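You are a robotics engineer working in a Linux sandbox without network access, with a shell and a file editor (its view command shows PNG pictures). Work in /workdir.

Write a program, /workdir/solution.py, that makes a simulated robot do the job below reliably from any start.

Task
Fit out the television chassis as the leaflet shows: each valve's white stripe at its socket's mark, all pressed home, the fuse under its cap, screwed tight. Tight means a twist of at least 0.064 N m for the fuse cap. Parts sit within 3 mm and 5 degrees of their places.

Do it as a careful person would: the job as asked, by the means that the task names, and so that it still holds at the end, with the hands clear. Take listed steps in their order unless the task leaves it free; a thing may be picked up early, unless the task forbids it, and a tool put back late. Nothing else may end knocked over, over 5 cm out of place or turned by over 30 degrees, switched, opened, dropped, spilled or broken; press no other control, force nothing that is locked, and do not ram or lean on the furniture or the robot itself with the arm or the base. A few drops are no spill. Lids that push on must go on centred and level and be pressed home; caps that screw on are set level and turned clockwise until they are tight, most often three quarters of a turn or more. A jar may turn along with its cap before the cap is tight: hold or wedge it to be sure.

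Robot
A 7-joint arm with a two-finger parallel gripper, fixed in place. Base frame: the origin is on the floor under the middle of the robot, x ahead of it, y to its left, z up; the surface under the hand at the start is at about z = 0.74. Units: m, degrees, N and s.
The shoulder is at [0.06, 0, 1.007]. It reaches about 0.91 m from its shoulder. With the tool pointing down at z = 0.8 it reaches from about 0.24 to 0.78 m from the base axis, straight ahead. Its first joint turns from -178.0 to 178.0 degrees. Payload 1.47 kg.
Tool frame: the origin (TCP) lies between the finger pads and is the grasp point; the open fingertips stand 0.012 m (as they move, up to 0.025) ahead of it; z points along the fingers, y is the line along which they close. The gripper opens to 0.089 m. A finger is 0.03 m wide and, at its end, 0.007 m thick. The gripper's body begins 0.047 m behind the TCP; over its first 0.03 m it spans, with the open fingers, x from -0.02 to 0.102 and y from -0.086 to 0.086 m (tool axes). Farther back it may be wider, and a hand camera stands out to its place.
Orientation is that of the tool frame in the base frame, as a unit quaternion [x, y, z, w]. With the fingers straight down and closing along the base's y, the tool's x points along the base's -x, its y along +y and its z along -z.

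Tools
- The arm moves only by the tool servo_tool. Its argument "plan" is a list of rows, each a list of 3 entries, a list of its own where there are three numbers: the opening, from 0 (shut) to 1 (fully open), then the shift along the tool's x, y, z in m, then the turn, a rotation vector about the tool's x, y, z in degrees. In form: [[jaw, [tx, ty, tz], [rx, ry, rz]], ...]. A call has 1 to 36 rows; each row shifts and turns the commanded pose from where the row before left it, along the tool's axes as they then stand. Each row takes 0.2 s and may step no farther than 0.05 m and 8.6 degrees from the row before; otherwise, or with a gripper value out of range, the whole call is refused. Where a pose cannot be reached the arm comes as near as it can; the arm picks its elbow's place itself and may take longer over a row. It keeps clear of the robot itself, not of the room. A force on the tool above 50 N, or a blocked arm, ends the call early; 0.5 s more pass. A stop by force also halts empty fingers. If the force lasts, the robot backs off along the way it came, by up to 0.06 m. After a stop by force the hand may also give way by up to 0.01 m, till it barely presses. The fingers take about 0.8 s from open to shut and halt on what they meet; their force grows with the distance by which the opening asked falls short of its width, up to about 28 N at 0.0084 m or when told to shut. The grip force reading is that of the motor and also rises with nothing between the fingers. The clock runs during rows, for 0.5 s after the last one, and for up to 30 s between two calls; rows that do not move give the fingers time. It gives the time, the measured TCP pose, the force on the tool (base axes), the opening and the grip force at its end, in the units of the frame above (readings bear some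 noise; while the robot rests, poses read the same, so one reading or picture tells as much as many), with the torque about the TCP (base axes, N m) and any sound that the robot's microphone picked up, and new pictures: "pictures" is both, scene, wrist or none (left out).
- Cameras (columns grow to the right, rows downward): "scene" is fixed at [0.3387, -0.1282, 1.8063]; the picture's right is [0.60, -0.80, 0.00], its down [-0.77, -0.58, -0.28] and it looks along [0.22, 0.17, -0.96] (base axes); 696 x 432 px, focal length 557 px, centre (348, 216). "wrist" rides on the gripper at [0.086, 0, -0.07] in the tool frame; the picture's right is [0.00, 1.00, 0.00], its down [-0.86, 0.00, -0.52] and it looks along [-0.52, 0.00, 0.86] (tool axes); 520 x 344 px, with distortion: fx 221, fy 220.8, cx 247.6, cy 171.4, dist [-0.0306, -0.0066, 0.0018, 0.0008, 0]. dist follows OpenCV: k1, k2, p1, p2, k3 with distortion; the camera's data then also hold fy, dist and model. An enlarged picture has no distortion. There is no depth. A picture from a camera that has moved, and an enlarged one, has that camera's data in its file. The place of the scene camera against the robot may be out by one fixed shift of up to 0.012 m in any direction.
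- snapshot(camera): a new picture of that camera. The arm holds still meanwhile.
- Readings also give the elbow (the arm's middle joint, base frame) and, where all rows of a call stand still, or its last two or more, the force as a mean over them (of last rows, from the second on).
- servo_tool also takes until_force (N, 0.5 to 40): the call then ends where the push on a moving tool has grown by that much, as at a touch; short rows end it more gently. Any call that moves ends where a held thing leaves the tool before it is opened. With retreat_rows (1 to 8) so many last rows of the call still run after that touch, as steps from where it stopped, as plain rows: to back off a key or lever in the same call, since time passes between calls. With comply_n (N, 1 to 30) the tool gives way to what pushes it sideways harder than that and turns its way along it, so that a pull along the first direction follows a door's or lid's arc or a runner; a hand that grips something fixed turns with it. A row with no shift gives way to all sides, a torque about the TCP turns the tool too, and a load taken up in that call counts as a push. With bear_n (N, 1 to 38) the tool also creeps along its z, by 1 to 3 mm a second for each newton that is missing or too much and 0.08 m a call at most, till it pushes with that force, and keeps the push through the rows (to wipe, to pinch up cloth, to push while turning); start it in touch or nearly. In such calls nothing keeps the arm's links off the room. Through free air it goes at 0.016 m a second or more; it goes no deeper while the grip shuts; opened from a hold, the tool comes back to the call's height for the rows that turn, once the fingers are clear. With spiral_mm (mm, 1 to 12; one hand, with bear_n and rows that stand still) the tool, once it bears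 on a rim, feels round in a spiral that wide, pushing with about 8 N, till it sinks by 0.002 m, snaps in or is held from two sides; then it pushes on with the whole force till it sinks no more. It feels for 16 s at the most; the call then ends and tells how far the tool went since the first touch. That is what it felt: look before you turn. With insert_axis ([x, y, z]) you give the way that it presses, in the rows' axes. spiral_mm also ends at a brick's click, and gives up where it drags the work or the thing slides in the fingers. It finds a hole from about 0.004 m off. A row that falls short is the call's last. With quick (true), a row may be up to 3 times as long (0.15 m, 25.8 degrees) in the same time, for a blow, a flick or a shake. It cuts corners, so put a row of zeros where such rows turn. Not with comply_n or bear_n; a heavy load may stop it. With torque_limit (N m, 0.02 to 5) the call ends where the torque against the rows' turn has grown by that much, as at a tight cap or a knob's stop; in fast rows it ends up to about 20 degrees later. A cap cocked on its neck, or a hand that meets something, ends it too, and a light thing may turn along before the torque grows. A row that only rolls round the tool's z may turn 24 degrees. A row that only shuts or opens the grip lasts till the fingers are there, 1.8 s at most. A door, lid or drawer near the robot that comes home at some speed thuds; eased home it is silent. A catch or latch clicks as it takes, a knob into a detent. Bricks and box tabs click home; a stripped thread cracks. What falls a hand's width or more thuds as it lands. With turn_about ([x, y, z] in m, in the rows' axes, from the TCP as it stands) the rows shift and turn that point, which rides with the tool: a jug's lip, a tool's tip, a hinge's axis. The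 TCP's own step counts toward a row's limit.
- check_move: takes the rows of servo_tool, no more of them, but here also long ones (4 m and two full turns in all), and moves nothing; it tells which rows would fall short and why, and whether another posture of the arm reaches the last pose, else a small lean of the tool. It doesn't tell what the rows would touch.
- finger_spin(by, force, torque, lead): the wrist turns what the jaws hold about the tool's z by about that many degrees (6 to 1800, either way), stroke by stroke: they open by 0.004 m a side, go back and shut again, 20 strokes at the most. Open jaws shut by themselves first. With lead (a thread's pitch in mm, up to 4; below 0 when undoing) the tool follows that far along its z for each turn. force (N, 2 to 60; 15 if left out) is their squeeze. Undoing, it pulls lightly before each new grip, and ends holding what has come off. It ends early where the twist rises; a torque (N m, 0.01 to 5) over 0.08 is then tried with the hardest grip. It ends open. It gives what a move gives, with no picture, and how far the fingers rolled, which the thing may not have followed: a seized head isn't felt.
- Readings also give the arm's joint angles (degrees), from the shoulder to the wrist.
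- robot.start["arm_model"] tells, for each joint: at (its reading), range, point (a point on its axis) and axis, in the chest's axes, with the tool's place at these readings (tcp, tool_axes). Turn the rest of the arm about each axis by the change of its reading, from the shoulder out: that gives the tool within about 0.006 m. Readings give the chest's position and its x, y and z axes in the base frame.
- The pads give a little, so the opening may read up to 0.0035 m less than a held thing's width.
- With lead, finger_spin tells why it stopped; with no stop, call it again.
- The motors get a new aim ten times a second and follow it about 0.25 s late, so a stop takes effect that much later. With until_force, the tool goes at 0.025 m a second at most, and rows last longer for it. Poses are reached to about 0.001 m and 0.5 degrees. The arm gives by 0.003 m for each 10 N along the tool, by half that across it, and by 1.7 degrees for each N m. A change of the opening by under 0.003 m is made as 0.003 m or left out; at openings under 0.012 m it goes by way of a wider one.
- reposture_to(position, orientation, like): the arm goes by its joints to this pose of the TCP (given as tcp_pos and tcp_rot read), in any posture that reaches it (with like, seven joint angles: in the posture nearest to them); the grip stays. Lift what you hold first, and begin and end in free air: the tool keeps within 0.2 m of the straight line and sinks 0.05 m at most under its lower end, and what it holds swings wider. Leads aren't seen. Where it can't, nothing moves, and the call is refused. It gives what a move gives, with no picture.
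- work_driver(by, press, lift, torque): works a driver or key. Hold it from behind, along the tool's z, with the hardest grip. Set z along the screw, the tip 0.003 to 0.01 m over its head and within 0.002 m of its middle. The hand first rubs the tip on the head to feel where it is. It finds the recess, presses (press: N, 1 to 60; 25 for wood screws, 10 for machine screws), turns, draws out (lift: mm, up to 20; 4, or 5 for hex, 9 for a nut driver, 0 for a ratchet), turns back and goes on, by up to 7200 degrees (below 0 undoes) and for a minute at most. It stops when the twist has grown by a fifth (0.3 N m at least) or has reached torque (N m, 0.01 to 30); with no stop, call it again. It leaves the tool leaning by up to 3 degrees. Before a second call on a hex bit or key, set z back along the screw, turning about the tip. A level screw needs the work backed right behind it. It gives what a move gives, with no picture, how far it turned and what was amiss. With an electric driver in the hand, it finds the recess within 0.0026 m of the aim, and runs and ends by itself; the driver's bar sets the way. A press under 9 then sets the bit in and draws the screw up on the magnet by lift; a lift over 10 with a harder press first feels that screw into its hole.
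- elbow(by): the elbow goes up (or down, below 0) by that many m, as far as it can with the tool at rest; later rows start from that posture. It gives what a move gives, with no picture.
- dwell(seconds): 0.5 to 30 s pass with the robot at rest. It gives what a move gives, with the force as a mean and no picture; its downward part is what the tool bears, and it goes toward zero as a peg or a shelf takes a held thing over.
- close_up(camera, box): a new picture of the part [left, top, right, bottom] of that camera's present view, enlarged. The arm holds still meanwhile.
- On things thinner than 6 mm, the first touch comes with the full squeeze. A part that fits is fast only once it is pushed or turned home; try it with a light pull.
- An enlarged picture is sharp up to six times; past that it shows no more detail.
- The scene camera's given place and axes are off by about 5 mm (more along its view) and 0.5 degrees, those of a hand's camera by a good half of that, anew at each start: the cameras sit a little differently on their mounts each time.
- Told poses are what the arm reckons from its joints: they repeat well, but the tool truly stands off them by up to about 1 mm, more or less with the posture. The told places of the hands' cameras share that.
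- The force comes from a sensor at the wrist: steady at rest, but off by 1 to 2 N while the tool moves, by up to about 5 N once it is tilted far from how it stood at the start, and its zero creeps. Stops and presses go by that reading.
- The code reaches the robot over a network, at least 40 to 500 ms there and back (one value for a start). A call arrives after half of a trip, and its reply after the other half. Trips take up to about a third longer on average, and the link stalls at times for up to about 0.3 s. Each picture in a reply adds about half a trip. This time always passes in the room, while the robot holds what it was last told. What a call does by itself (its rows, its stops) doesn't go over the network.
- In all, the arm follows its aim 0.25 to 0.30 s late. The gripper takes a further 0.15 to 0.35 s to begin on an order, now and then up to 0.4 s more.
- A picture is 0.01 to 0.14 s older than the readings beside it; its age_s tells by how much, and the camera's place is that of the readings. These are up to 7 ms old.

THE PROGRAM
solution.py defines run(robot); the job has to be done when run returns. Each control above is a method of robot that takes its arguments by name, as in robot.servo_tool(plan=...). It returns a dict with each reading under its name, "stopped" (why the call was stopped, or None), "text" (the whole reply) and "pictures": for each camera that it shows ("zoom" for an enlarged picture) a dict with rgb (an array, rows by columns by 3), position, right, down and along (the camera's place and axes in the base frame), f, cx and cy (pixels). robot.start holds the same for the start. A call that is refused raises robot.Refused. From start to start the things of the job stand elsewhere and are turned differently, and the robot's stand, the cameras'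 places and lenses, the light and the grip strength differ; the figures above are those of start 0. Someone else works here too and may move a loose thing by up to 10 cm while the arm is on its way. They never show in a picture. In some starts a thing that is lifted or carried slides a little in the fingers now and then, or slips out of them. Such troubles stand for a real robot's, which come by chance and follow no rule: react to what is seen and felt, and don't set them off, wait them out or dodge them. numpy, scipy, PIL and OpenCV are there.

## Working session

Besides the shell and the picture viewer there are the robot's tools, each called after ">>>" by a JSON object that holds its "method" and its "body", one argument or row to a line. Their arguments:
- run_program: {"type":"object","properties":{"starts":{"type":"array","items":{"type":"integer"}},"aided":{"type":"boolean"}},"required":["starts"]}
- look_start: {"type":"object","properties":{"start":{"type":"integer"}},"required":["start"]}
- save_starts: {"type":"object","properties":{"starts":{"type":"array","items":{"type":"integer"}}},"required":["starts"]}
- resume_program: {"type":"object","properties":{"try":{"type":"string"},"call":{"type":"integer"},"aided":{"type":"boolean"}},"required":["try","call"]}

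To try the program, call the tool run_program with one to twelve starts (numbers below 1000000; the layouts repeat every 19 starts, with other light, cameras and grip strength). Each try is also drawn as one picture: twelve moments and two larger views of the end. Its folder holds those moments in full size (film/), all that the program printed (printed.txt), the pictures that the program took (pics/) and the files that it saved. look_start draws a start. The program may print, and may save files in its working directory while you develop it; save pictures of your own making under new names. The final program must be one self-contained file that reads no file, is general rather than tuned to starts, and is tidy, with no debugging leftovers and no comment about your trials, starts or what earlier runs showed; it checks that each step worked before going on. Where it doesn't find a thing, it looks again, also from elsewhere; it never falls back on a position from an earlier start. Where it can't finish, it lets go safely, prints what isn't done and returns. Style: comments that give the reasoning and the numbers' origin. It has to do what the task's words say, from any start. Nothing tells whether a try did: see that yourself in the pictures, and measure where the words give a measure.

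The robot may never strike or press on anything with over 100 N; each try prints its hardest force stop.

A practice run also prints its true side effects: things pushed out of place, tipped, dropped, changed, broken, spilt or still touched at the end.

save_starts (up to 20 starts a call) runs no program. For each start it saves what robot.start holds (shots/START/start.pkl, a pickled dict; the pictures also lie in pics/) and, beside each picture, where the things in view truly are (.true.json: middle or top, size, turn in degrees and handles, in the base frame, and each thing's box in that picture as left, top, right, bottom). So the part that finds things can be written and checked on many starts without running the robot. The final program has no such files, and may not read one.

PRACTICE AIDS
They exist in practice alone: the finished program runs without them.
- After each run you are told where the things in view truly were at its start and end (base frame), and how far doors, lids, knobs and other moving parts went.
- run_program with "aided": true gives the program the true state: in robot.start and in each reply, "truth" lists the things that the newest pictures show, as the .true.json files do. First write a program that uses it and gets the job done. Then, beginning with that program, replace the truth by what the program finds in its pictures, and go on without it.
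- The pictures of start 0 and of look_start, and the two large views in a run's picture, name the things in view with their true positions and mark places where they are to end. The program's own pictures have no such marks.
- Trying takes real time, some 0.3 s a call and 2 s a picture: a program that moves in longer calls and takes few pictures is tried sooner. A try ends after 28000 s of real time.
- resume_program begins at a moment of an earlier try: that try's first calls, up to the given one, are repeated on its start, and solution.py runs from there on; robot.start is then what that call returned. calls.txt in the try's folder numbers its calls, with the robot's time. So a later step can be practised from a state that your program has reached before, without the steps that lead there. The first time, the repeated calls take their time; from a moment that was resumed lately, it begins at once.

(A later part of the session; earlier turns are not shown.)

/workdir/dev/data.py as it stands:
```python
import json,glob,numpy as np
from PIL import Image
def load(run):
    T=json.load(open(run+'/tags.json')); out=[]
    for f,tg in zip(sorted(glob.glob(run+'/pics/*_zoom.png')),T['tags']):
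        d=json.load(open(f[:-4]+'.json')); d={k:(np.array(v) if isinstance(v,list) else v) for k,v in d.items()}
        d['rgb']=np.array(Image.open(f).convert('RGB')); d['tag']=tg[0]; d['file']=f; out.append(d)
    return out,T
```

```bash
cd /workdir && cat dev/trace.py dev/lg.sh dev/rp.py dev/ed.py; ls dev runs
```

```text
# ---- development trace (not part of the final program)
import time as _time, pickle as _pickle, traceback as _tb
np.set_printoptions(suppress=True, linewidth=200, precision=1)
class _Proxy:
    def __init__(s, robot):
        s._r = robot; s.start = robot.start; s.Refused = robot.Refused; s.calls = 0; s.pics = 0; s.clock = 0; s.truth = {}; s.last = {}; s.newest = []
    def __getattr__(s, name):
        f = getattr(s._r, name)
        def call(**kw):
            s.calls += 1
            try: r = f(**kw)
            except s.Refused as e: _log('   REFUSED', name, e); raise
            s.clock = r.get('clock', s.clock); s.last = r
            if name == 'close_up':
                s.pics += 1; r['pictures']['zoom']['n'] = s.pics; s.newest = r.get('truth') or []
            if r.get('heard') or r.get('stopped'): _log('   !', name, r.get('heard'), r.get('stopped'), r.get('wrist_force'))
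            return r
        return call
_P = None; _J = None; _F = None; _T0 = _time.time(); _S = []
def _log(*a):
    _F.write('%4d %4d %4d %4d ' % (_time.time() - _T0, _P.clock, _P.calls, _P.pics) + ' '.join(str(x) for x in a) + '\n'); _F.flush()
_NAME = {'tall valve': TALL, 'short valve': SHORT, 'fat valve': FAT, 'screening can': CAN, 'valve top cap': TOP_CAP, 'fuse cap': FUSE_CAP, 'round knob': KNOB, 'cartridge fuse': FUSE, 'voltage selector': SELECTOR}
def _d(p):
    if p is None: return 'None'
    return '%s(%.1f,%.1f,%.1f|t%.0f a%.0f r%.2f)' % (p.kind.name, *p.middle * 1e3, angle(p.axis, Z), azimuth(p.axis if abs(p.axis[2]) < .999 else p.T[:3, 0]), p.rating)
def _t(p):
    if p is None: return ''
    c = [x for x in _P.newest if _NAME.get(x['name']) is p.kind]
    if not c: return 'T-'
    x = min(c, key=lambda x: norm(p.middle - x['centre']))
    return 'T%s t%s y%s' % ((np.array(x['centre']) - p.middle) * 1e3, x['tilt'], x['yaw'])
def _state(tag, **extra):
    b = _J.bench
    _S.append(dict(tag=tag, calls=_P.calls, pics=_P.pics, mount=b.optics.mount.copy(), grey=b.optics.grey.copy(), colours=b.optics.colours.copy(), bare=b.bare,
        fixtures={k: getattr(b, k).T.copy() for k in ('chassis', 'table', 'mat', 'rack', 'block', 'leaflet') if getattr(b, k)},
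        parts=[(p.kind.name, p.T.copy(), p.seat, p.keyed) for p in b.parts], joints=_J.arm.joints, tool=_J.arm.tool, truth=_P.newest, **extra))
    return 's%d' % (len(_S) - 1)
_PICS = {}
def _wrap(cls, name, before=None, after=None):
    f = getattr(cls, name)
    def g(self, *a, **k):
        t = _time.time(); n = before(self, *a, **k) if before else None
        r = f(self, *a, **k)
        if after: after(self, r, n, _time.time() - t, *a, **k)
        return r
    setattr(cls, name, g)
def _m(m):
    if m.cost == np.inf: return 'NONE ' + _d(m.part)
    a = m.part.T @ m.grip; c = m.target @ m.grip; b = _J.bench; G = {id(b.table): 'table', id(b.rack): 'rack', id(b.chassis): 'chassis'}
    return '%s -> %s %s t%.0f %s cost %.2f pitch %.0f tilt %.0f/%.0f roll %.0f %s %s' % (_d(m.part), G.get(id(m.aim.ground)), m.aim.seat, angle(m.target[:3, 2], Z), m.target[:3, 3] * 1e3, m.cost, angle(m.grip[:3, 2], -Z), angle(a[:3, 2], -Z), angle(c[:3, 2], -Z), abs(90 - angle(a[:3, 1], Z)), m.pick_joints.astype(int), m.place_joints.astype(int))
_wrap(View, '__init__', after=lambda s, r, n, t, picture, optics, in_front: (setattr(s, 'n', picture.get('n')), _PICS.__setitem__(s.n, (_J.arm.tool, _J.arm.width, _P.newest))))
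_wrap(Bench, 'calibrate', after=lambda s, r, n, t, views: _log('calibrate', len(views), 'sup %.2f' % r, s.chassis.T[:3, 3] * 1e3, '%.2f' % azimuth(s.chassis.T[:3, 0]), s.optics.mount[:3] * 1e3, np.degrees(s.optics.mount[3:]) * 10))
_wrap(Bench, 'find_fixtures', after=lambda s, r, n, t, views: _log('fixtures', r, [(f.middle * 1e3).astype(int).tolist() for f in s.fixtures]))
_wrap(Scout, 'collect', lambda s, views, *a: _log('collect', _state('collect', views=[v.n for v in views], args=a)), lambda s, r, n, t, *a: _log('collected; missing', [k.name for k in KINDS if s.bench.missing(k)]))
_wrap(Bench, 'recognise', lambda s, part, views: (_d(part), _state('recognise', views=[v.n for v in views], part=(part.kind.name, part.T.copy()))), lambda s, r, n, t, part, views: _log(' recognise', n[1], len(views), n[0], '=>', _d(r), _t(r)))
_wrap(Scout, 'read_stripe', after=lambda s, r, n, t, v: _log(' stripe', r if r is None else 'yaw %.1f' % wrap(azimuth(v.T[:3, 0]) + r - 90), _t(v)))
_wrap(Planner, 'next_move', lambda s, part, *a: _state('plan', part=(part.kind.name, part.T.copy())), lambda s, r, n, t, *a: _log('plan', n, _m(r), '%.1fs' % t))
_wrap(Job, 'pick', lambda s, m: (m.part.middle, _state('pick', part=(m.part.kind.name, m.part.T.copy()), grip=m.grip)), lambda s, r, n, t, m: _log(' picked', n[1], 'w %.1f' % (s.arm.width * 1e3), 'corr', (m.part.middle - n[0]) * 1e3))
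def _held(s): return part_at(s.arm.load[0].kind, s.arm.tool @ s.arm.load[1])
_wrap(Job, 'has_slid', lambda s: _state('slid', part=(s.arm.load[0].kind.name, s.arm.tool @ s.arm.load[1])), lambda s, r, n, t: _log(' slid', n, r, _d(_held(s)), _t(_held(s))))
_wrap(Job, 'locate_chassis', lambda s, v: (s.bench.chassis.T, _state('chassis', views=[x.n for x in v])), lambda s, r, n, t, v: _log(' chassis', n[1], (s.bench.chassis.T - n[0])[:3, 3] * 1e3, s.bench.chassis.T[:3, 3] * 1e3, '%.2f' % azimuth(s.bench.chassis.T[:3, 0])))
_wrap(Job, 'seat_error', lambda s, p, seat: _state('seat', part=(p.kind.name, p.T.copy()), seat=seat), lambda s, r, n, t, p, seat: _log(' seat', n, r and '%.1f %.1f %.1f' % (r[0] * 1e3, r[1] * 1e3, r[2]), _d(p), _t(p)))
_PRESS = None
def _slid(s, r, n, t, *a, **k):
    if _PRESS is not None: _PRESS[2].append('%.1f:%.0f' % ((s.tool[2, 3] - _PRESS[0][2, 3]) * 1e3, s.force[2] - _PRESS[1][2])); _PRESS[3].append(norm((s.force - _PRESS[1])[:2]))
def _press0(s, goal, *a):
    global _PRESS
    _PRESS = (goal, s.force, [], [0])
def _press1(s, r, n, t, goal, *a):
    global _PRESS
    _log(' press', ' '.join(_PRESS[2]), 'lat %.1f' % max(_PRESS[3]), 'off', (s.tool - goal)[:2, 3] * 1e3); _PRESS = None
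_wrap(Arm, 'slide', after=_slid); _wrap(Arm, 'press', _press0, _press1)
def _hop(s, r, n, t, joints, target=None):
    if np.abs(s.joints - joints).max() > 20 or norm(s.tool[:3, 3] - s.aim[:3, 3]) > .004: _log('   hop off', joints.astype(int), s.joints.astype(int), (s.tool - s.aim)[:3, 3] * 1e3)
_wrap(Arm, 'hop', after=_hop)
_wrap(Arm, 'approach', after=lambda s, r, n, t, T: (norm((s.tool - T)[:3, 3]) > .0012 or np.degrees(norm(rotation_vector(s.tool[:3, :3].T @ T[:3, :3]))) > .8) and _log('   approach off', (s.tool - T)[:3, 3] * 1e3, np.degrees(rotation_vector(s.tool[:3, :3].T @ T[:3, :3]))))
_wrap(Planner, 'viewpoint', after=lambda s, r, n, t, place, wish, *a: r is None and _log('   no viewpoint', place * 1e3, wish))
_init = Trouble.__init__; _TR = []
def _trouble(s, *a):
    global _PRESS
    _init(s, *a); _TR.append(a[0][:40]); _log('TROUBLE', _state('trouble'), *a, _PRESS and ' '.join(_PRESS[2]) or ''); _PRESS = None
Trouble.__init__ = _trouble
def run(robot):
    global _P, _J, _F
    _F = open('log.txt', 'w'); _P = _Proxy(robot); _J = Job(_P)
    try: _J.run()
    except BaseException: _log(_tb.format_exc()); print(_tb.format_exc()[-900:])
    print('troubles:', '; '.join(_TR)[:400])
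    _state('end'); _pickle.dump((_S, _PICS, {k: v for k, v in robot.start.items() if k != 'pictures'}), open('states.pkl', 'wb'))
    print('real %d s, clock %d, calls %d, pics %d, undone %d' % (_time.time() - _T0, _P.clock, _P.calls, _P.pics, len(_J.undone())))
#!/bin/sh
# lg.sh RUN_START [pattern] [before] [after]: context round troubles
f=runs/$(echo $1 | sed 's/_/_start/')/log.txt
grep -n -B${3:-3} -A${4:-0} -- "${2:-TROUBLE}" $f | sed -E 's/^([0-9]+)[-:] *[0-9]+ +[0-9]+ +[0-9]+ +([0-9]+)/\1 p\2/; s/  +/ /g' | cut -c1-${W:-230}
import sys,time,glob,pickle,json; sys.path.insert(0,'dev')
from sol import *
from tv import draw,sheet,NAME
from PIL import Image
np.set_printoptions(suppress=True,linewidth=170,precision=2)
KN={k.name:k for k in KINDS}
class Run:
    def __init__(s,run):
        s.run=glob.glob('runs/'+run.replace('_','_start') if 'start' not in run else run)[0]
        s.S,s.PICS,s.start=pickle.load(open(s.run+'/states.pkl','rb')); s.files=sorted(glob.glob(s.run+'/pics/*_zoom.png'),key=lambda f:int(f.split('/')[-1].split('_')[0]))
        s.kin=Kinematics(s.start,pose(Rotation.from_quat(s.start['tcp_rot']).as_matrix(),s.start['tcp_pos']))
    def state(s,n):
        st=s.S[n]; b=Bench(); b.optics.mount=st['mount'].copy(); b.optics.grey=st['grey']; b.optics.colours=st['colours']; b.bare=st['bare']
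        for k,sh in dict(chassis=CHASSIS,table=TABLE,mat=MAT,rack=RACK,block=BLOCK,leaflet=LEAFLET).items():
            if k in st['fixtures']: setattr(b,k,Body(sh,st['fixtures'][k].copy()))
        if b.leaflet: b.optics.grounds=dict(chassis=[b.chassis],mat=[b.mat],wood=[b.rack,b.block])
        for name,T,seat,keyed in st['parts']:
            p=part_at(KN[name],T.copy()); p.seat=seat; p.keyed=keyed; b.parts.append(p)
        part=None
        if 'part' in st:
            name,T=st['part']; same=[p for p in b.parts if p.kind.name==name and np.allclose(p.T,T)]
            part=same[0] if same else part_at(KN[name],T.copy())
        s.b=b; s.st=st; s.P=Planner(b,s.kin); return b,part
    def view(s,n):
        f=s.files[n-1]; d=json.load(open(f[:-4]+'.json')); d['rgb']=np.array(Image.open(f).convert('RGB')); tool,w,truth=s.PICS[n]
        v=View(d,s.b.optics,hand_for(round(w,3)).fingers.placed(tool)); v.n=n; v.tool=tool; v.truth=truth; return v
    def views(s): return [s.view(n) for n in s.st['views']]
def D(p): return 'None' if p is None else '%s(%.1f,%.1f,%.1f|t%.0f a%.0f r%.2f)' % (p.kind.name, *p.middle * 1e3, angle(p.axis, Z), azimuth(p.axis if abs(p.axis[2]) < .999 else p.T[:3, 0]), p.rating)
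def edit(path,*pairs):
    p='/workdir/src/'+path if '/' not in path else path; s=open(p).read()
    for a,b in zip(pairs[::2],pairs[1::2]):
        assert s.count(a)==1,(path,s.count(a),a[:80]); s=s.replace(a,b)
    open(p,'w').write(s)
def between(path,a,b,new):
    p='/workdir/src/'+path if '/' not in path else path; s=open(p).read(); assert s.count(a)==1,(a,s.count(a)); i=s.index(a); j=s.index(b,i) if b else len(s)
    open(p,'w').write(s[:i]+new+s[j:])
dev:
ba.py
ba2.py
base.py
col.pkl
col.py
data.py
e1.py
e2.py
e3.py
e4.py
e5.py
e6.py
e7.py
e8.py
e9.py
ed.py
fitdev.py
gt.py
lg.sh
m.png
m0.png
m1.png
m2.png
m3.png
meas.py
mont.py
par.sh
rect.py
rp.py
sets.pkl
sol.py
t1.py
t10.py
t11.py
t12.py
t13.py
t14.py
t15.py
t2.py
t20.py
t21.py
t22.py
t23.py
t24.py
t25.py
t26.py
t27.py
t28.py
t29.py
t3.py
t4.py
t5.py
t6.py
t7.py
t8.py
t9.py
trace.py
tune.py
tv.py

runs:
002_start1
003_start1
004_start1
005_start1
006_start1
007_start0
007_start3
008_start12
008_start14
008_start2
008_start7
008_start8
008_start9
009_start1
010_start1
011_start1
012_start0
012_start17
013_start1
014_start1
014_start16
015_start12
015_start7
016_start1
016_start12
016_start4
016_start5
016_start6
016_start7
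```

```bash
cd /workdir && W=260 dev/lg.sh 016_12 TROUBLE 7 | head -120; cat runs/016_start12/printed.txt | tail -5
```

```text
162 p237 chassis s126 [-0.6 -0.3 0. ] [567. 77.7 784.8] -0.13
163 p237 seat s125 0.4 -0.4 0.4 screening can(565.2,67.1,822.4|t0 a-5 r0.48) T[-0.2 -0.1 -0.4] t0 y50.0
164 p240 recognise s127 3 screening can(846.3,-295.0,760.3|t91 a-99 r0.71) => screening can(846.3,-295.0,760.1|t91 a-99 r0.70) T[-0.3 0. -0.1] t90 y171.0
165 p240 plan s128 NONE screening can(846.3,-295.0,760.1|t91 a-99 r0.70) 1.1s
166 p240 plan s129 NONE screening can(846.3,-295.0,760.1|t91 a-99 r0.70) 1.2s
167 p240 plan s130 NONE screening can(846.3,-295.0,760.1|t91 a-99 r0.70) 1.2s
168 p240 plan s131 NONE screening can(846.3,-295.0,760.1|t91 a-99 r0.70) 1.2s
169 p240 TROUBLE s132 no way to grip a screening can 
--
212 p292 slid s169 False voltage selector(332.2,-362.0,767.0|t90 a-0 r0.00) T[-0.2 0. -1. ] t88 y90.0
213 p293 slid s170 False voltage selector(332.9,-361.7,750.0|t90 a-0 r0.00) T[ 0.1 -0.3 -1. ] t88 y90.0
214 p293 press 2.5:-0 1.6:2 lat 0.7 off [ 0.6 -0.4]
215 p296 recognise s171 3 voltage selector(332.6,-361.9,746.8|t90 a0 r0.66) => voltage selector(333.4,-361.7,747.3|t92 a0 r0.71) T[-0.4 -0.3 -0.3] t90 y90.0
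216 p296 plan s172 voltage selector(333.4,-361.7,747.3|t92 a0 r0.71) -> table None t90 [ 362.6 -296.9 746.8] cost 7.88 pitch 90 tilt 2/0 roll 0 [-52 18 0 130 -2 33 -50] [-45 13 0 137 0 28 44] 2.9s
217 p298 picked s173 w 27.9 corr [0. 0.1 0. ]
218 p298 ! reposture_to None the held thing left the tool; the commanded pose is now the measured one [0.8, -0.7, 0.2]
219 p298 TROUBLE s174 the voltage selector has left the fingers 
--
226 p312 slid s180 False voltage selector(362.5,-301.7,767.2|t90 a-90 r0.00) T[-0.5 0.7 -0.2] t88 y0.0
227 p313 slid s181 False voltage selector(362.7,-302.1,749.8|t90 a-90 r0.00) T[ 0.3 1.1 -0.8] t88 y0.0
228 p313 press 2.0:-0 1.2:2 lat 0.4 off [-0. -0.2]
229 p316 recognise s182 3 voltage selector(362.6,-301.9,746.8|t90 a-90 r0.63) => voltage selector(362.9,-301.1,747.6|t92 a-90 r0.66) T[-0.9 0.1 -0.6] t90 y0.0
230 p316 plan s183 voltage selector(362.9,-301.1,747.6|t92 a-90 r0.66) -> table None t90 [ 327.6 -361.9 746.8] cost 7.99 pitch 90 tilt 2/0 roll 0 [-45 14 0 135 3 31 42] [-52 17 0 131 0 30 -52] 2.9s
231 p318 picked s184 w 27.9 corr [ 0.1 -0.1 0. ]
232 p318 ! reposture_to None the held thing left the tool; the commanded pose is now the measured one [0.3, -1.1, 0.3]
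233 p318 TROUBLE s185 the voltage selector has left the fingers 
not done: fuse
not done: fuse cap
not done: knob
troubles: no way to grip a screening can; the voltage selector has left the finger; the voltage selector has left the finger
real 1177 s, clock 2135, calls 1639, pics 362, undone 5
```

```bash
cd /workdir && W=260 dev/lg.sh 016_7 TROUBLE 7 | head -70; tail -3 runs/016_start7/printed.txt; cat runs/016_start4/log.txt
```

```text
55 p116 hop off [ 40 18 0 160 10 -83 1] [112 73 -84 162 -1 -77 74] [-0.4 0.4 0.4]
56 p116 REFUSED reposture_to it found no way there; nothing moved
57 p116 hop off [ 40 42 0 146 10 -83 1] [103 81 -64 149 7 -72 73] [-0.1 0.2 -0. ]
58 p117 slid s42 False fat valve(495.8,310.1,833.5|t0 a26 r0.00) T[-2.8 -2.1 11.5] t61 y-179.0
59 p118 slid s43 True fat valve(505.2,314.6,798.8|t0 a26 r0.00) T[-12.2 -7.6 14.2] t61 y-179.0
60 p119 slid s44 False fat valve(496.1,309.4,801.1|t0 a26 r0.00) T[-12.1 -7.4 13.9] t61 y-179.0
61 p119 press 1.7:0 -0.1:0 -1.1:0 -2.2:-0 -3.9:-0 -5.4:-0 lat 0.4 off [0.7 0.4]
62 p119 TROUBLE s45 no free way for the arm 
63 p119 TROUBLE s46 no free way for the arm 
64 p119 TROUBLE s47 no free way for the arm 
65 p119 TROUBLE s48 no free way for the arm 
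66 p119 TROUBLE s49 no free way for the arm 
67 p119 TROUBLE s50 no free way for the arm 
68 p119 TROUBLE s51 no free way for the arm 
69 p119 TROUBLE s52 no free way for the arm 
70 p119 TROUBLE s53 no free way for the arm 
71 p119 TROUBLE s54 no free way for the arm 
72 p119 TROUBLE s55 no free way for the arm 
not done: knob
troubles: no free way for the arm; no free way for the arm; no free way for the arm; no free way for the arm; no free way for the arm; no free way for the arm; no free way for the arm; no free way for the arm; no free way for the arm; no free way for the arm; no free way for the arm
real 385 s, clock 648, calls 499, pics 119, undone 15
  18   33   24    8 calibrate 7 sup 0.77 [567.2  78.7 784. ] 0.14 [-2.   0.1  5.8] [-2.5  2.6 -0.7]
  54  103   87   29 calibrate 15 sup 0.71 [567.3  78.8 784. ] 0.06 [-1.7  0.1  5.9] [-2.6  1.5 -0.1]
  59  103   87   29 fixtures False [[600, 0, 739], [592, 75, 747], [591, 345, 761], [657, -259, 761], [567, 78, 784]]
 100  178  151   50 fixtures False [[600, 0, 739], [592, 75, 747], [591, 345, 761], [657, -259, 761], [567, 78, 784]]
 140  254  217   71 fixtures False [[600, 0, 739], [592, 75, 747], [591, 345, 761], [657, -259, 761], [567, 78, 784]]
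 140  254  217   71 TROUBLE s0 mat, rack, block or leaflet are not in sight 
```

```bash
cd /workdir && sed -n 40,58p runs/016_start7/log.txt | cut -c1-260; echo; W=260 dev/lg.sh 016_5 TROUBLE 7 | head -30;  W=260 dev/lg.sh 016_6 TROUBLE 7 | head -50; ls shots/4 shots/4/pics
```

```text
 285  466  364  101  slid s31 False tall valve(633.5,-0.5,845.1|t0 a0 r0.00) T[ 0.5  0.5 -0.1] t0 y-90.0
 301  486  381  101    ! servo_tool snap None [4.0, -0.7, 14.8]
 312  498  391  101  press 12.7:-0 11.6:0 10.4:1 9.5:3 7.3:3 6.7:4 6.3:6 6.2:7 6.0:9 5.3:11 5.0:12 4.6:14 4.3:16 4.1:18 4.0:19 0.1:15 0.1:17 0.1:21 0.1:22 -0.0:25 -0.0:26 -0.0:29 -0.1:11 -0.1:6 0.1:3 0.1:2 lat 3.8 off [-0.6 -0.3]
 319  517  404  104  chassis s33 [-0.2 -0.1  0. ] [566.9  78.2 784.6] -0.07
 319  517  404  104  seat s32 0.2 -0.0 1.1 tall valve(633.0,-0.9,829.1|t1 a-5 r0.57) T[ 0.  -0.1  0.9] t1 y-90.0
 324  527  413  107  recognise s34 3 fat valve(676.4,435.3,765.2|t92 a-2 r0.55) => fat valve(676.4,433.6,767.8|t88 a-4 r0.66) T[ 0.6  0.4 -1.8] t90 y86.0
 326  527  413  107 plan s35 fat valve(676.4,433.6,767.8|t88 a-4 r0.66) -> table None t90 [ 380.4 -333.9  758.6] cost 7.33 pitch 120 tilt 35/30 roll 15 [  43   65    0   51  -40   56 -115] [-48  30   0 107   6  71   8] 2.0s
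 331  541  421  109  picked s36 w 38.1 corr [-0.5  0.4  0. ]
 337  550  428  110  slid s37 False fat valve(361.8,-301.7,778.4|t90 a120 r0.00) T[-0.8  0.7 -3.4] t93 y-166.0
 338  552  430  111  slid s38 False fat valve(362.2,-302.1,762.5|t90 a120 r0.00) T[-1.2  1.1 -2.5] t92 y-159.0
 340  555  433  111  press 3.0:0 2.7:4 2.9:-0 lat 1.4 off [ 1.2 -0.9]
 347  571  445  114  recognise s39 3 fat valve(361.9,-301.9,758.6|t90 a120 r0.66) => fat valve(360.7,-302.6,758.9|t90 a121 r0.63) T[-0.7  0.6 -0.9] t90 y-149.0
 347  571  445  114 plan s40 fat valve(360.7,-302.6,758.9|t90 a121 r0.63) -> rack None t0 [495.9 309.9 761.6] cost 3.98 pitch 75 tilt 21/75 roll 15 [ -40    9    0  144  -50   24 -117] [ 40  50   0 142  10 -87   2] 0.2s
 353  584  453  116  picked s41 w 38.1 corr [-0.3 -0.3  0. ]
 354  586  455  116    REFUSED reposture_to it found no way there; nothing moved
 361  601  464  116    hop off [ 40  18   0 160  10 -83   1] [112  73 -84 162  -1 -77  74] [-0.4  0.4  0.4]
 361  601  465  116    REFUSED reposture_to it found no way there; nothing moved
 369  613  475  116    hop off [ 40  42   0 146  10 -83   1] [103  81 -64 149   7 -72  73] [-0.1  0.2 -0. ]
 370  614  477  117  slid s42 False fat valve(495.8,310.1,833.5|t0 a26 r0.00) T[-2.8 -2.1 11.5] t61 y-179.0

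49 p110 chassis s38 [ 0.1 -0. 0. ] [566.5 78.3 784.4] 0.13
50 p110 seat s37 0.7 1.3 0.4 tall valve(632.1,-0.2,830.2|t0 a10 r0.67) T[ 0.9 -0.8 -0.2] t0 y-89.0
51 p113 recognise s39 3 fat valve(687.7,527.5,758.8|t90 a143 r0.67) => fat valve(687.6,527.6,759.0|t90 a143 r0.67) T[ 0.4 -0.6 -1. ] t90 y53.0
52 p113 plan s40 NONE fat valve(687.6,527.6,759.0|t90 a143 r0.67) 1.0s
53 p113 plan s41 NONE fat valve(687.6,527.6,759.0|t90 a143 r0.67) 1.0s
54 p113 plan s42 NONE fat valve(687.6,527.6,759.0|t90 a143 r0.67) 1.0s
55 p113 plan s43 NONE fat valve(687.6,527.6,759.0|t90 a143 r0.67) 0.9s
56 p113 TROUBLE s44 no way to grip a fat valve 
57 p116 recognise s45 3 fat valve(687.6,527.6,759.0|t90 a143 r0.67) => fat valve(687.6,527.6,759.1|t90 a143 r0.68) T[ 0.4 -0.6 -1.1] t90 y53.0
58 p116 plan s46 NONE fat valve(687.6,527.6,759.1|t90 a143 r0.68) 0.9s
59 p116 plan s47 NONE fat valve(687.6,527.6,759.1|t90 a143 r0.68) 1.1s
60 p116 plan s48 NONE fat valve(687.6,527.6,759.1|t90 a143 r0.68) 1.1s
61 p116 plan s49 NONE fat valve(687.6,527.6,759.1|t90 a143 r0.68) 0.9s
62 p116 TROUBLE s50 no way to grip a fat valve 
63 p119 recognise s51 3 fat valve(687.6,527.6,759.1|t90 a143 r0.68) => fat valve(687.5,527.6,759.2|t90 a143 r0.68) T[ 0.5 -0.6 -1.2] t90 y53.0
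64 p119 plan s52 NONE fat valve(687.5,527.6,759.2|t90 a143 r0.68) 0.9s
65 p119 plan s53 NONE fat valve(687.5,527.6,759.2|t90 a143 r0.68) 1.0s
66 p119 plan s54 NONE fat valve(687.5,527.6,759.2|t90 a143 r0.68) 0.9s
67 p119 plan s55 NONE fat valve(687.5,527.6,759.2|t90 a143 r0.68) 1.0s
68 p119 TROUBLE s56 no way to grip a fat valve 
69 p122 recognise s57 3 fat valve(687.5,527.6,759.2|t90 a143 r0.68) => fat valve(687.6,527.7,759.1|t90 a143 r0.68) T[ 0.4 -0.7 -1.1] t90 y53.0
70 p122 plan s58 NONE fat valve(687.6,527.7,759.1|t90 a143 r0.68) 1.0s
71 p122 plan s59 NONE fat valve(687.6,527.7,759.1|t90 a143 r0.68) 1.0s
72 p122 plan s60 NONE fat valve(687.6,527.7,759.1|t90 a143 r0.68) 1.0s
73 p122 plan s61 NONE fat valve(687.6,527.7,759.1|t90 a143 r0.68) 0.9s
74 p122 TROUBLE s62 no way to grip a fat valve 
75 p125 recognise s63 3 fat valve(687.6,527.7,759.1|t90 a143 r0.68) => fat valve(687.9,527.6,758.8|t90 a143 r0.68) T[ 0.1 -0.6 -0.8] t90 y53.0
76 p125 plan s64 NONE fat valve(687.9,527.6,758.8|t90 a143 r0.68) 0.9s
77 p125 plan s65 NONE fat valve(687.9,527.6,758.8|t90 a143 r0.68) 0.9s
78 p125 plan s66 NONE fat valve(687.9,527.6,758.8|t90 a143 r0.68) 1.0s
116 p187 chassis s89 [0.1 0.2 0. ] [566.4 78.7 784.4] 0.18
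117 p187 seat s88 1.0 1.1 0.6 short valve(563.8,68.4,819.0|t1 a-14 r0.59) T[ 0.2 -1.4 -0. ] t0 y-90.0
118 p190 recognise s90 3 short valve(520.4,428.1,761.8|t94 a170 r0.73) => short valve(519.9,428.3,761.9|t94 a169 r0.74) T[ 0.1 -0.3 0.1] t92 y-110.0
119 p190 plan s91 NONE short valve(519.9,428.3,761.9|t94 a169 r0.74) 1.0s
120 p190 plan s92 NONE short valve(519.9,428.3,761.9|t94 a169 r0.74) 1.1s
121 p190 plan s93 NONE short valve(519.9,428.3,761.9|t94 a169 r0.74) 1.1s
122 p190 plan s94 NONE short valve(519.9,428.3,761.9|t94 a169 r0.74) 1.1s
123 p190 TROUBLE s95 no way to grip a short valve 
124 p193 recognise s96 3 short valve(519.9,428.3,761.9|t94 a169 r0.74) => short valve(519.9,428.4,762.0|t94 a169 r0.73) T[ 0.1 -0.4 -0. ] t92 y-110.0
125 p193 plan s97 NONE short valve(519.9,428.4,762.0|t94 a169 r0.73) 1.1s
126 p193 plan s98 NONE short valve(519.9,428.4,762.0|t94 a169 r0.73) 1.0s
127 p193 plan s99 NONE short valve(519.9,428.4,762.0|t94 a169 r0.73) 1.0s
128 p193 plan s100 NONE short valve(519.9,428.4,762.0|t94 a169 r0.73) 1.0s
129 p193 TROUBLE s101 no way to grip a short valve 
130 p196 recognise s102 3 short valve(519.9,428.4,762.0|t94 a169 r0.73) => short valve(519.8,428.4,762.0|t94 a169 r0.73) T[ 0.2 -0.4 -0. ] t92 y-110.0
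131 p196 plan s103 NONE short valve(519.8,428.4,762.0|t94 a169 r0.73) 1.2s
132 p196 plan s104 NONE short valve(519.8,428.4,762.0|t94 a169 r0.73) 1.2s
133 p196 plan s105 NONE short valve(519.8,428.4,762.0|t94 a169 r0.73) 1.1s
134 p196 plan s106 NONE short valve(519.8,428.4,762.0|t94 a169 r0.73) 1.2s
135 p196 TROUBLE s107 no way to grip a short valve 
136 p199 recognise s108 3 short valve(519.8,428.4,762.0|t94 a169 r0.73) => short valve(519.6,428.5,762.1|t93 a169 r0.72) T[ 0.4 -0.5 -0.1] t92 y-110.0
137 p199 plan s109 NONE short valve(519.6,428.5,762.1|t93 a169 r0.72) 1.1s
138 p199 plan s110 NONE short valve(519.6,428.5,762.1|t93 a169 r0.72) 1.1s
139 p199 plan s111 NONE short valve(519.6,428.5,762.1|t93 a169 r0.72) 1.0s
140 p199 plan s112 NONE short valve(519.6,428.5,762.1|t93 a169 r0.72) 1.0s
141 p199 TROUBLE s113 no way to grip a short valve 
142 p202 recognise s114 3 short valve(519.6,428.5,762.1|t93 a169 r0.72) => short valve(519.7,428.4,761.9|t93 a169 r0.74) T[ 0.3 -0.4 0.1] t92 y-110.0
143 p202 plan s115 NONE short valve(519.7,428.4,761.9|t93 a169 r0.74) 1.1s
144 p202 plan s116 NONE short valve(519.7,428.4,761.9|t93 a169 r0.74) 1.1s
145 p202 plan s117 NONE short valve(519.7,428.4,761.9|t93 a169 r0.74) 1.1s
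146 p202 plan s118 NONE short valve(519.7,428.4,761.9|t93 a169 r0.74) 1.1s
147 p202 TROUBLE s119 no way to grip a short valve 
148 p205 recognise s120 3 short valve(519.7,428.4,761.9|t93 a169 r0.74) => short valve(519.5,428.4,762.4|t93 a169 r0.73) T[ 0.5 -0.4 -0.4] t92 y-110.0
149 p205 plan s121 NONE short valve(519.5,428.4,762.4|t93 a169 r0.73) 1.0s
150 p205 plan s122 NONE short valve(519.5,428.4,762.4|t93 a169 r0.73) 1.1s
151 p205 plan s123 NONE short valve(519.5,428.4,762.4|t93 a169 r0.73) 1.0s
152 p205 plan s124 NONE short valve(519.5,428.4,762.4|t93 a169 r0.73) 1.0s
153 p205 TROUBLE s125 no way to grip a short valve 
154 p208 recognise s126 3 short valve(519.5,428.4,762.4|t93 a169 r0.73) => short valve(520.0,428.4,761.7|t94 a169 r0.74) T[-0. -0.4 0.3] t92 y-110.0
155 p208 plan s127 NONE short valve(520.0,428.4,761.7|t94 a169 r0.74) 1.1s
156 p208 plan s128 NONE short valve(520.0,428.4,761.7|t94 a169 r0.74) 1.1s
157 p208 plan s129 NONE short valve(520.0,428.4,761.7|t94 a169 r0.74) 1.1s
158 p208 plan s130 NONE short valve(520.0,428.4,761.7|t94 a169 r0.74) 1.2s
159 p208 TROUBLE s131 no way to grip a short valve 
160 p211 recognise s132 3 short valve(520.0,428.4,761.7|t94 a169 r0.74) => short valve(519.8,428.5,761.9|t94 a169 r0.74) T[ 0.2 -0.5 0.1] t92 y-110.0
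161 p211 plan s133 NONE short valve(519.8,428.5,761.9|t94 a169 r0.74) 1.3s
162 p211 plan s134 NONE short valve(519.8,428.5,761.9|t94 a169 r0.74) 1.2s
163 p211 plan s135 NONE short valve(519.8,428.5,761.9|t94 a169 r0.74) 1.2s
164 p211 plan s136 NONE short valve(519.8,428.5,761.9|t94 a169 r0.74) 1.2s
165 p211 TROUBLE s137 no way to grip a short valve 
shots/4:
pics
start.pkl

shots/4/pics:
000_scene.json
000_scene.png
000_scene.true.json
000_wrist.json
000_wrist.png
000_wrist.true.json
```

```bash
cd /workdir && sed -n 195,250p runs/016_start12/log.txt | cut -c1-250; cat dev/tv.py
```

```text
 944 1658 1296  272  slid s155 False voltage selector(362.6,-302.0,750.2|t90 a-90 r0.00) T[ 0.4 -0.  -0.2] t88 y0.0
 945 1661 1298  272  press 2.5:0 1.1:2 lat 0.3 off [ 0.2 -0.2]
 952 1676 1310  275  recognise s156 3 voltage selector(362.6,-301.9,746.8|t90 a-90 r0.68) => voltage selector(363.3,-301.9,747.6|t92 a-90 r0.65) T[-0.3 -0.1 -0.6] t90 y0.0
 955 1676 1310  275 plan s157 voltage selector(363.3,-301.9,747.6|t92 a-90 r0.65) -> table None t90 [ 327.6 -361.9  746.8] cost 7.99 pitch 90 tilt 2/0 roll 0 [-45  14   0 136   2  30  41] [-52  17   0 131   0  30 -52] 2.9s
 960 1692 1318  277  picked s158 w 28.3 corr [ 0.1 -0.5  0. ]
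 963 1696 1321  278  slid s159 False voltage selector(333.0,-362.3,767.0|t90 a-0 r0.00) T[-1.   0.3 -1. ] t89 y91.0
 964 1698 1323  279  slid s160 False voltage selector(332.7,-361.7,749.4|t90 a-0 r0.00) T[-0.7 -0.3 -1.4] t89 y91.0
 965 1700 1325  279  press 1.8:0 1.4:2 lat 0.3 off [-0. -0.]
 972 1715 1337  282  recognise s161 3 voltage selector(332.6,-361.9,746.8|t90 a0 r0.65) => voltage selector(332.6,-362.2,747.4|t92 a2 r0.70) T[-0.6  0.2 -0.4] t90 y91.0
 975 1715 1337  282 plan s162 voltage selector(332.6,-362.2,747.4|t92 a2 r0.70) -> table None t90 [ 362.6 -296.9  746.8] cost 7.88 pitch 90 tilt 2/0 roll 1 [-52  18   0 130  -1  33 -52] [-45  13   0 137   0  28  44] 3.0s
 980 1730 1345  284  picked s163 w 27.9 corr [0.3 0.5 0. ]
 983 1734 1348  285  slid s164 False voltage selector(363.0,-302.2,767.5|t90 a-90 r0.00) T[ 0.   1.2 -0.5] t89 y1.0
 984 1735 1350  286  slid s165 False voltage selector(362.9,-302.0,749.7|t90 a-90 r0.00) T[ 0.1  2.  -0.7] t89 y1.0
 985 1738 1352  286  press 2.1:-0 1.0:2 lat 0.2 off [ 0.5 -0.4]
 991 1753 1364  289  recognise s166 3 voltage selector(362.6,-301.9,746.8|t90 a-90 r0.70) => voltage selector(363.4,-301.1,747.6|t92 a-90 r0.66) T[-0.4  0.1 -0.6] t90 y0.0
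 994 1753 1364  289 plan s167 voltage selector(363.4,-301.1,747.6|t92 a-90 r0.66) -> table None t90 [ 327.6 -361.9  746.8] cost 7.99 pitch 90 tilt 2/0 roll 0 [-45  14   0 136   2  30  42] [-52  17   0 131   0  30 -52] 2.7s
 999 1769 1372  291  picked s168 w 27.9 corr [0.2 0.1 0. ]
1002 1773 1375  292  slid s169 False voltage selector(332.2,-362.0,767.0|t90 a-0 r0.00) T[-0.2  0.  -1. ] t88 y90.0
1003 1774 1377  293  slid s170 False voltage selector(332.9,-361.7,750.0|t90 a-0 r0.00) T[ 0.1 -0.3 -1. ] t88 y90.0
1004 1777 1379  293  press 2.5:-0 1.6:2 lat 0.7 off [ 0.6 -0.4]
1010 1791 1391  296  recognise s171 3 voltage selector(332.6,-361.9,746.8|t90 a0 r0.66) => voltage selector(333.4,-361.7,747.3|t92 a0 r0.71) T[-0.4 -0.3 -0.3] t90 y90.0
1013 1791 1391  296 plan s172 voltage selector(333.4,-361.7,747.3|t92 a0 r0.71) -> table None t90 [ 362.6 -296.9  746.8] cost 7.88 pitch 90 tilt 2/0 roll 0 [-52  18   0 130  -2  33 -50] [-45  13   0 137   0  28  44] 2.9s
1019 1807 1399  298  picked s173 w 27.9 corr [0.  0.1 0. ]
1020 1809 1400  298    ! reposture_to None the held thing left the tool; the commanded pose is now the measured one [0.8, -0.7, 0.2]
1020 1809 1400  298 TROUBLE s174 the voltage selector has left the fingers 
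1030 1828 1417  303 collect s175
1035 1839 1426  306  recognise s176 3 voltage selector(344.3,-339.6,748.4|t90 a-32 r0.66) => voltage selector(344.3,-339.8,747.4|t92 a-32 r0.63) T[-0.3  0.8 -0.4] t90 y57.0
1035 1839 1426  306 collected; missing []
1041 1849 1435  309  recognise s177 3 voltage selector(344.3,-339.8,747.4|t92 a-32 r0.63) => voltage selector(344.4,-339.9,747.3|t92 a-32 r0.63) T[-0.4  0.9 -0.3] t90 y57.0
1043 1849 1435  309 plan s178 voltage selector(344.4,-339.9,747.3|t92 a-32 r0.63) -> table None t90 [ 362.6 -296.9  746.8] cost 7.87 pitch 90 tilt 2/0 roll 0 [-49  17   0 131   0  33 -17] [-45  13   0 137   0  28  44] 2.8s
1049 1865 1443  311  picked s179 w 27.9 corr [-0.   0.1  0. ]
1051 1868 1446  312  slid s180 False voltage selector(362.5,-301.7,767.2|t90 a-90 r0.00) T[-0.5  0.7 -0.2] t88 y0.0
1053 1870 1448  313  slid s181 False voltage selector(362.7,-302.1,749.8|t90 a-90 r0.00) T[ 0.3  1.1 -0.8] t88 y0.0
1054 1873 1450  313  press 2.0:-0 1.2:2 lat 0.4 off [-0.  -0.2]
1061 1888 1462  316  recognise s182 3 voltage selector(362.6,-301.9,746.8|t90 a-90 r0.63) => voltage selector(362.9,-301.1,747.6|t92 a-90 r0.66) T[-0.9  0.1 -0.6] t90 y0.0
1064 1888 1462  316 plan s183 voltage selector(362.9,-301.1,747.6|t92 a-90 r0.66) -> table None t90 [ 327.6 -361.9  746.8] cost 7.99 pitch 90 tilt 2/0 roll 0 [-45  14   0 135   3  31  42] [-52  17   0 131   0  30 -52] 2.9s
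1069 1904 1470  318  picked s184 w 27.9 corr [ 0.1 -0.1  0. ]
1071 1907 1471  318    ! reposture_to None the held thing left the tool; the commanded pose is now the measured one [0.3, -1.1, 0.3]
1071 1907 1471  318 TROUBLE s185 the voltage selector has left the fingers 
1079 1923 1488  323 collect s186
1084 1933 1497  326  recognise s187 3 voltage selector(331.4,-361.5,749.1|t96 a2 r0.60) => voltage selector(332.1,-361.6,747.3|t92 a3 r0.74) T[-1.1  0.6 -0.3] t90 y93.0
1084 1933 1497  326 collected; missing []
1089 1945 1506  329  recognise s188 3 voltage selector(332.1,-361.6,747.3|t92 a3 r0.74) => voltage selector(332.0,-361.6,747.3|t90 a3 r0.70) T[-1.   0.6 -0.3] t90 y93.0
1092 1945 1506  329 plan s189 voltage selector(332.0,-361.6,747.3|t90 a3 r0.70) -> table None t90 [ 362.6 -296.9  746.8] cost 7.89 pitch 90 tilt 1/0 roll 0 [-52  17   0 132  -1  30 -54] [-45  13   0 137   0  28  44] 3.0s
1098 1960 1515  331  picked s190 w 27.9 corr [-0.1  0.3  0. ]
1100 1964 1518  332  slid s191 False voltage selector(362.6,-302.0,766.3|t90 a-90 r0.00) T[ 0.4  0.  -0.3] t89 y0.0
1102 1966 1520  333  slid s192 False voltage selector(362.3,-301.8,749.6|t90 a-90 r0.00) T[-0.3  0.8 -0.6] t89 y0.0
1103 1968 1522  333  press 1.8:-0 1.1:2 lat 0.3 off [-0.1 -0. ]
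1110 1984 1534  336  recognise s193 3 voltage selector(362.6,-301.9,746.8|t90 a-90 r0.70) => voltage selector(363.0,-302.0,747.5|t92 a-90 r0.65) T[-1.  -0.  -0.5] t90 y0.0
1113 1984 1534  336 plan s194 voltage selector(363.0,-302.0,747.5|t92 a-90 r0.65) -> table None t90 [ 327.6 -361.9  746.8] cost 7.99 pitch 90 tilt 2/0 roll 0 [-45  14   0 136   2  30  41] [-52  17   0 131   0  30 -52] 3.0s
1118 2000 1542  338  picked s195 w 27.9 corr [-0.1 -0.1  0. ]
1120 2004 1545  339  slid s196 False voltage selector(331.9,-362.0,766.5|t90 a-0 r0.00) T[ 0.1  0.  -0.5] t89 y90.0
1122 2006 1547  340  slid s197 False voltage selector(332.0,-362.2,749.6|t90 a-0 r0.00) T[-0.   0.2 -0.6] t89 y90.0
1123 2008 1549  340  press 2.2:0 0.6:2 lat 0.4 off [-0.5 -0.6]
1128 2023 1561  343  recognise s198 3 voltage selector(332.6,-361.9,746.8|t90 a0 r0.65) => voltage selector(332.9,-362.4,747.1|t91 a1 r0.68) T[-0.9  0.4 -0.1] t90 y90.0
1131 2023 1561  343 plan s199 voltage selector(332.9,-362.4,747.1|t91 a1 r0.68) -> table None t90 [ 362.6 -296.9  746.8] cost 7.88 pitch 90 tilt 1/0 roll 0 [-52  17   0 131   0  31 -52] [-45  13   0 137   0  28  44] 2.7s
import sys,time,glob,pickle; sys.path.insert(0,'dev')
from sol import *
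from data import load
from PIL import Image
np.set_printoptions(suppress=True,linewidth=170,precision=2)
NAME={'tall valve':TALL,'short valve':SHORT,'fat valve':FAT,'screening can':CAN,'valve top cap':TOP_CAP,'fuse cap':FUSE_CAP,'round knob':KNOB,'cartridge fuse':FUSE,'voltage selector':SELECTOR}
def draw(view,bodies,world,scale=1):
    im=cv2.resize((255*(view.rgb/255.)**.75).astype(np.uint8),None,fx=scale,fy=scale,interpolation=cv2.INTER_CUBIC)
    for b in bodies:
        ch=visible_edges(b,view,solids_of([x for x in world if x is not b]))
        if not len(ch): continue
        P,N,o,w=match_edges(b,view,ch,.5*MM)
        for uv,ww in zip(view.project(P),w):
            cv2.circle(im,tuple(np.round(((uv+.5)*scale-.5)*16).astype(int).tolist()),12,(int(255*(1-ww)),int(255*ww),60),-1,cv2.LINE_AA,4)
    return im
def sheet(ims,cols,out='dev/m.png'):
    h=max(i.shape[0] for i in ims);w=max(i.shape[1] for i in ims)
    W=np.zeros((h*((len(ims)+cols-1)//cols),w*cols,3),np.uint8)
    for k,i in enumerate(ims): W[k//cols*h:k//cols*h+i.shape[0],k%cols*w:k%cols*w+i.shape[1]]=i
    Image.fromarray(W).save(out)
def setup(run,v=True):
    P,T=load(run); b=Bench(); t=time.time()
    V=lambda tag:[View(p,b.optics,solids_of([])) for p in P if p['tag']==tag]
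    Tc=b.spot_chassis(V('high')[0],(.766,.786,.806))
    b.chassis=Body(CHASSIS,Tc); t1=time.time()-t; cal=V('cal'); cal=cal+[v for v in V('survey') if v.shows(apply(Tc,grid((-.06,.06),(-.12,0,.06),[0]))).sum()>=2]; s=b.calibrate(cal)
    e,o=pickle.load(open(run+'/cal.pkl','rb'))
    if v: print(run[5:],'spot',Tc[:3,3]*1e3-[566,78,786]-T['o']@np.eye(3)*1e3,'%.1f'%azimuth(Tc[:3,0]),'fit',b.chassis.T[:3,3]*1e3-[566,78,786]-o*1e3,'%.2f'%azimuth(b.chassis.T[:3,0]),'sup %.2f'%s,'mount',(b.optics.mount[:3]-e[:3])*1e3,np.degrees(b.optics.mount[3:]-e[3:]),b.optics.grey,'%.1f %.1f'%(t1,time.time()-t))
    return b,V,T,cal
RUNS=sorted(glob.glob('runs/00[78]*'))
if __name__=='__main__':
    for run in RUNS: b,V,T,cal=setup(run)
    sheet([draw(v,[b.chassis],b.solids(),1.5) for v in cal[:4]],2)
```

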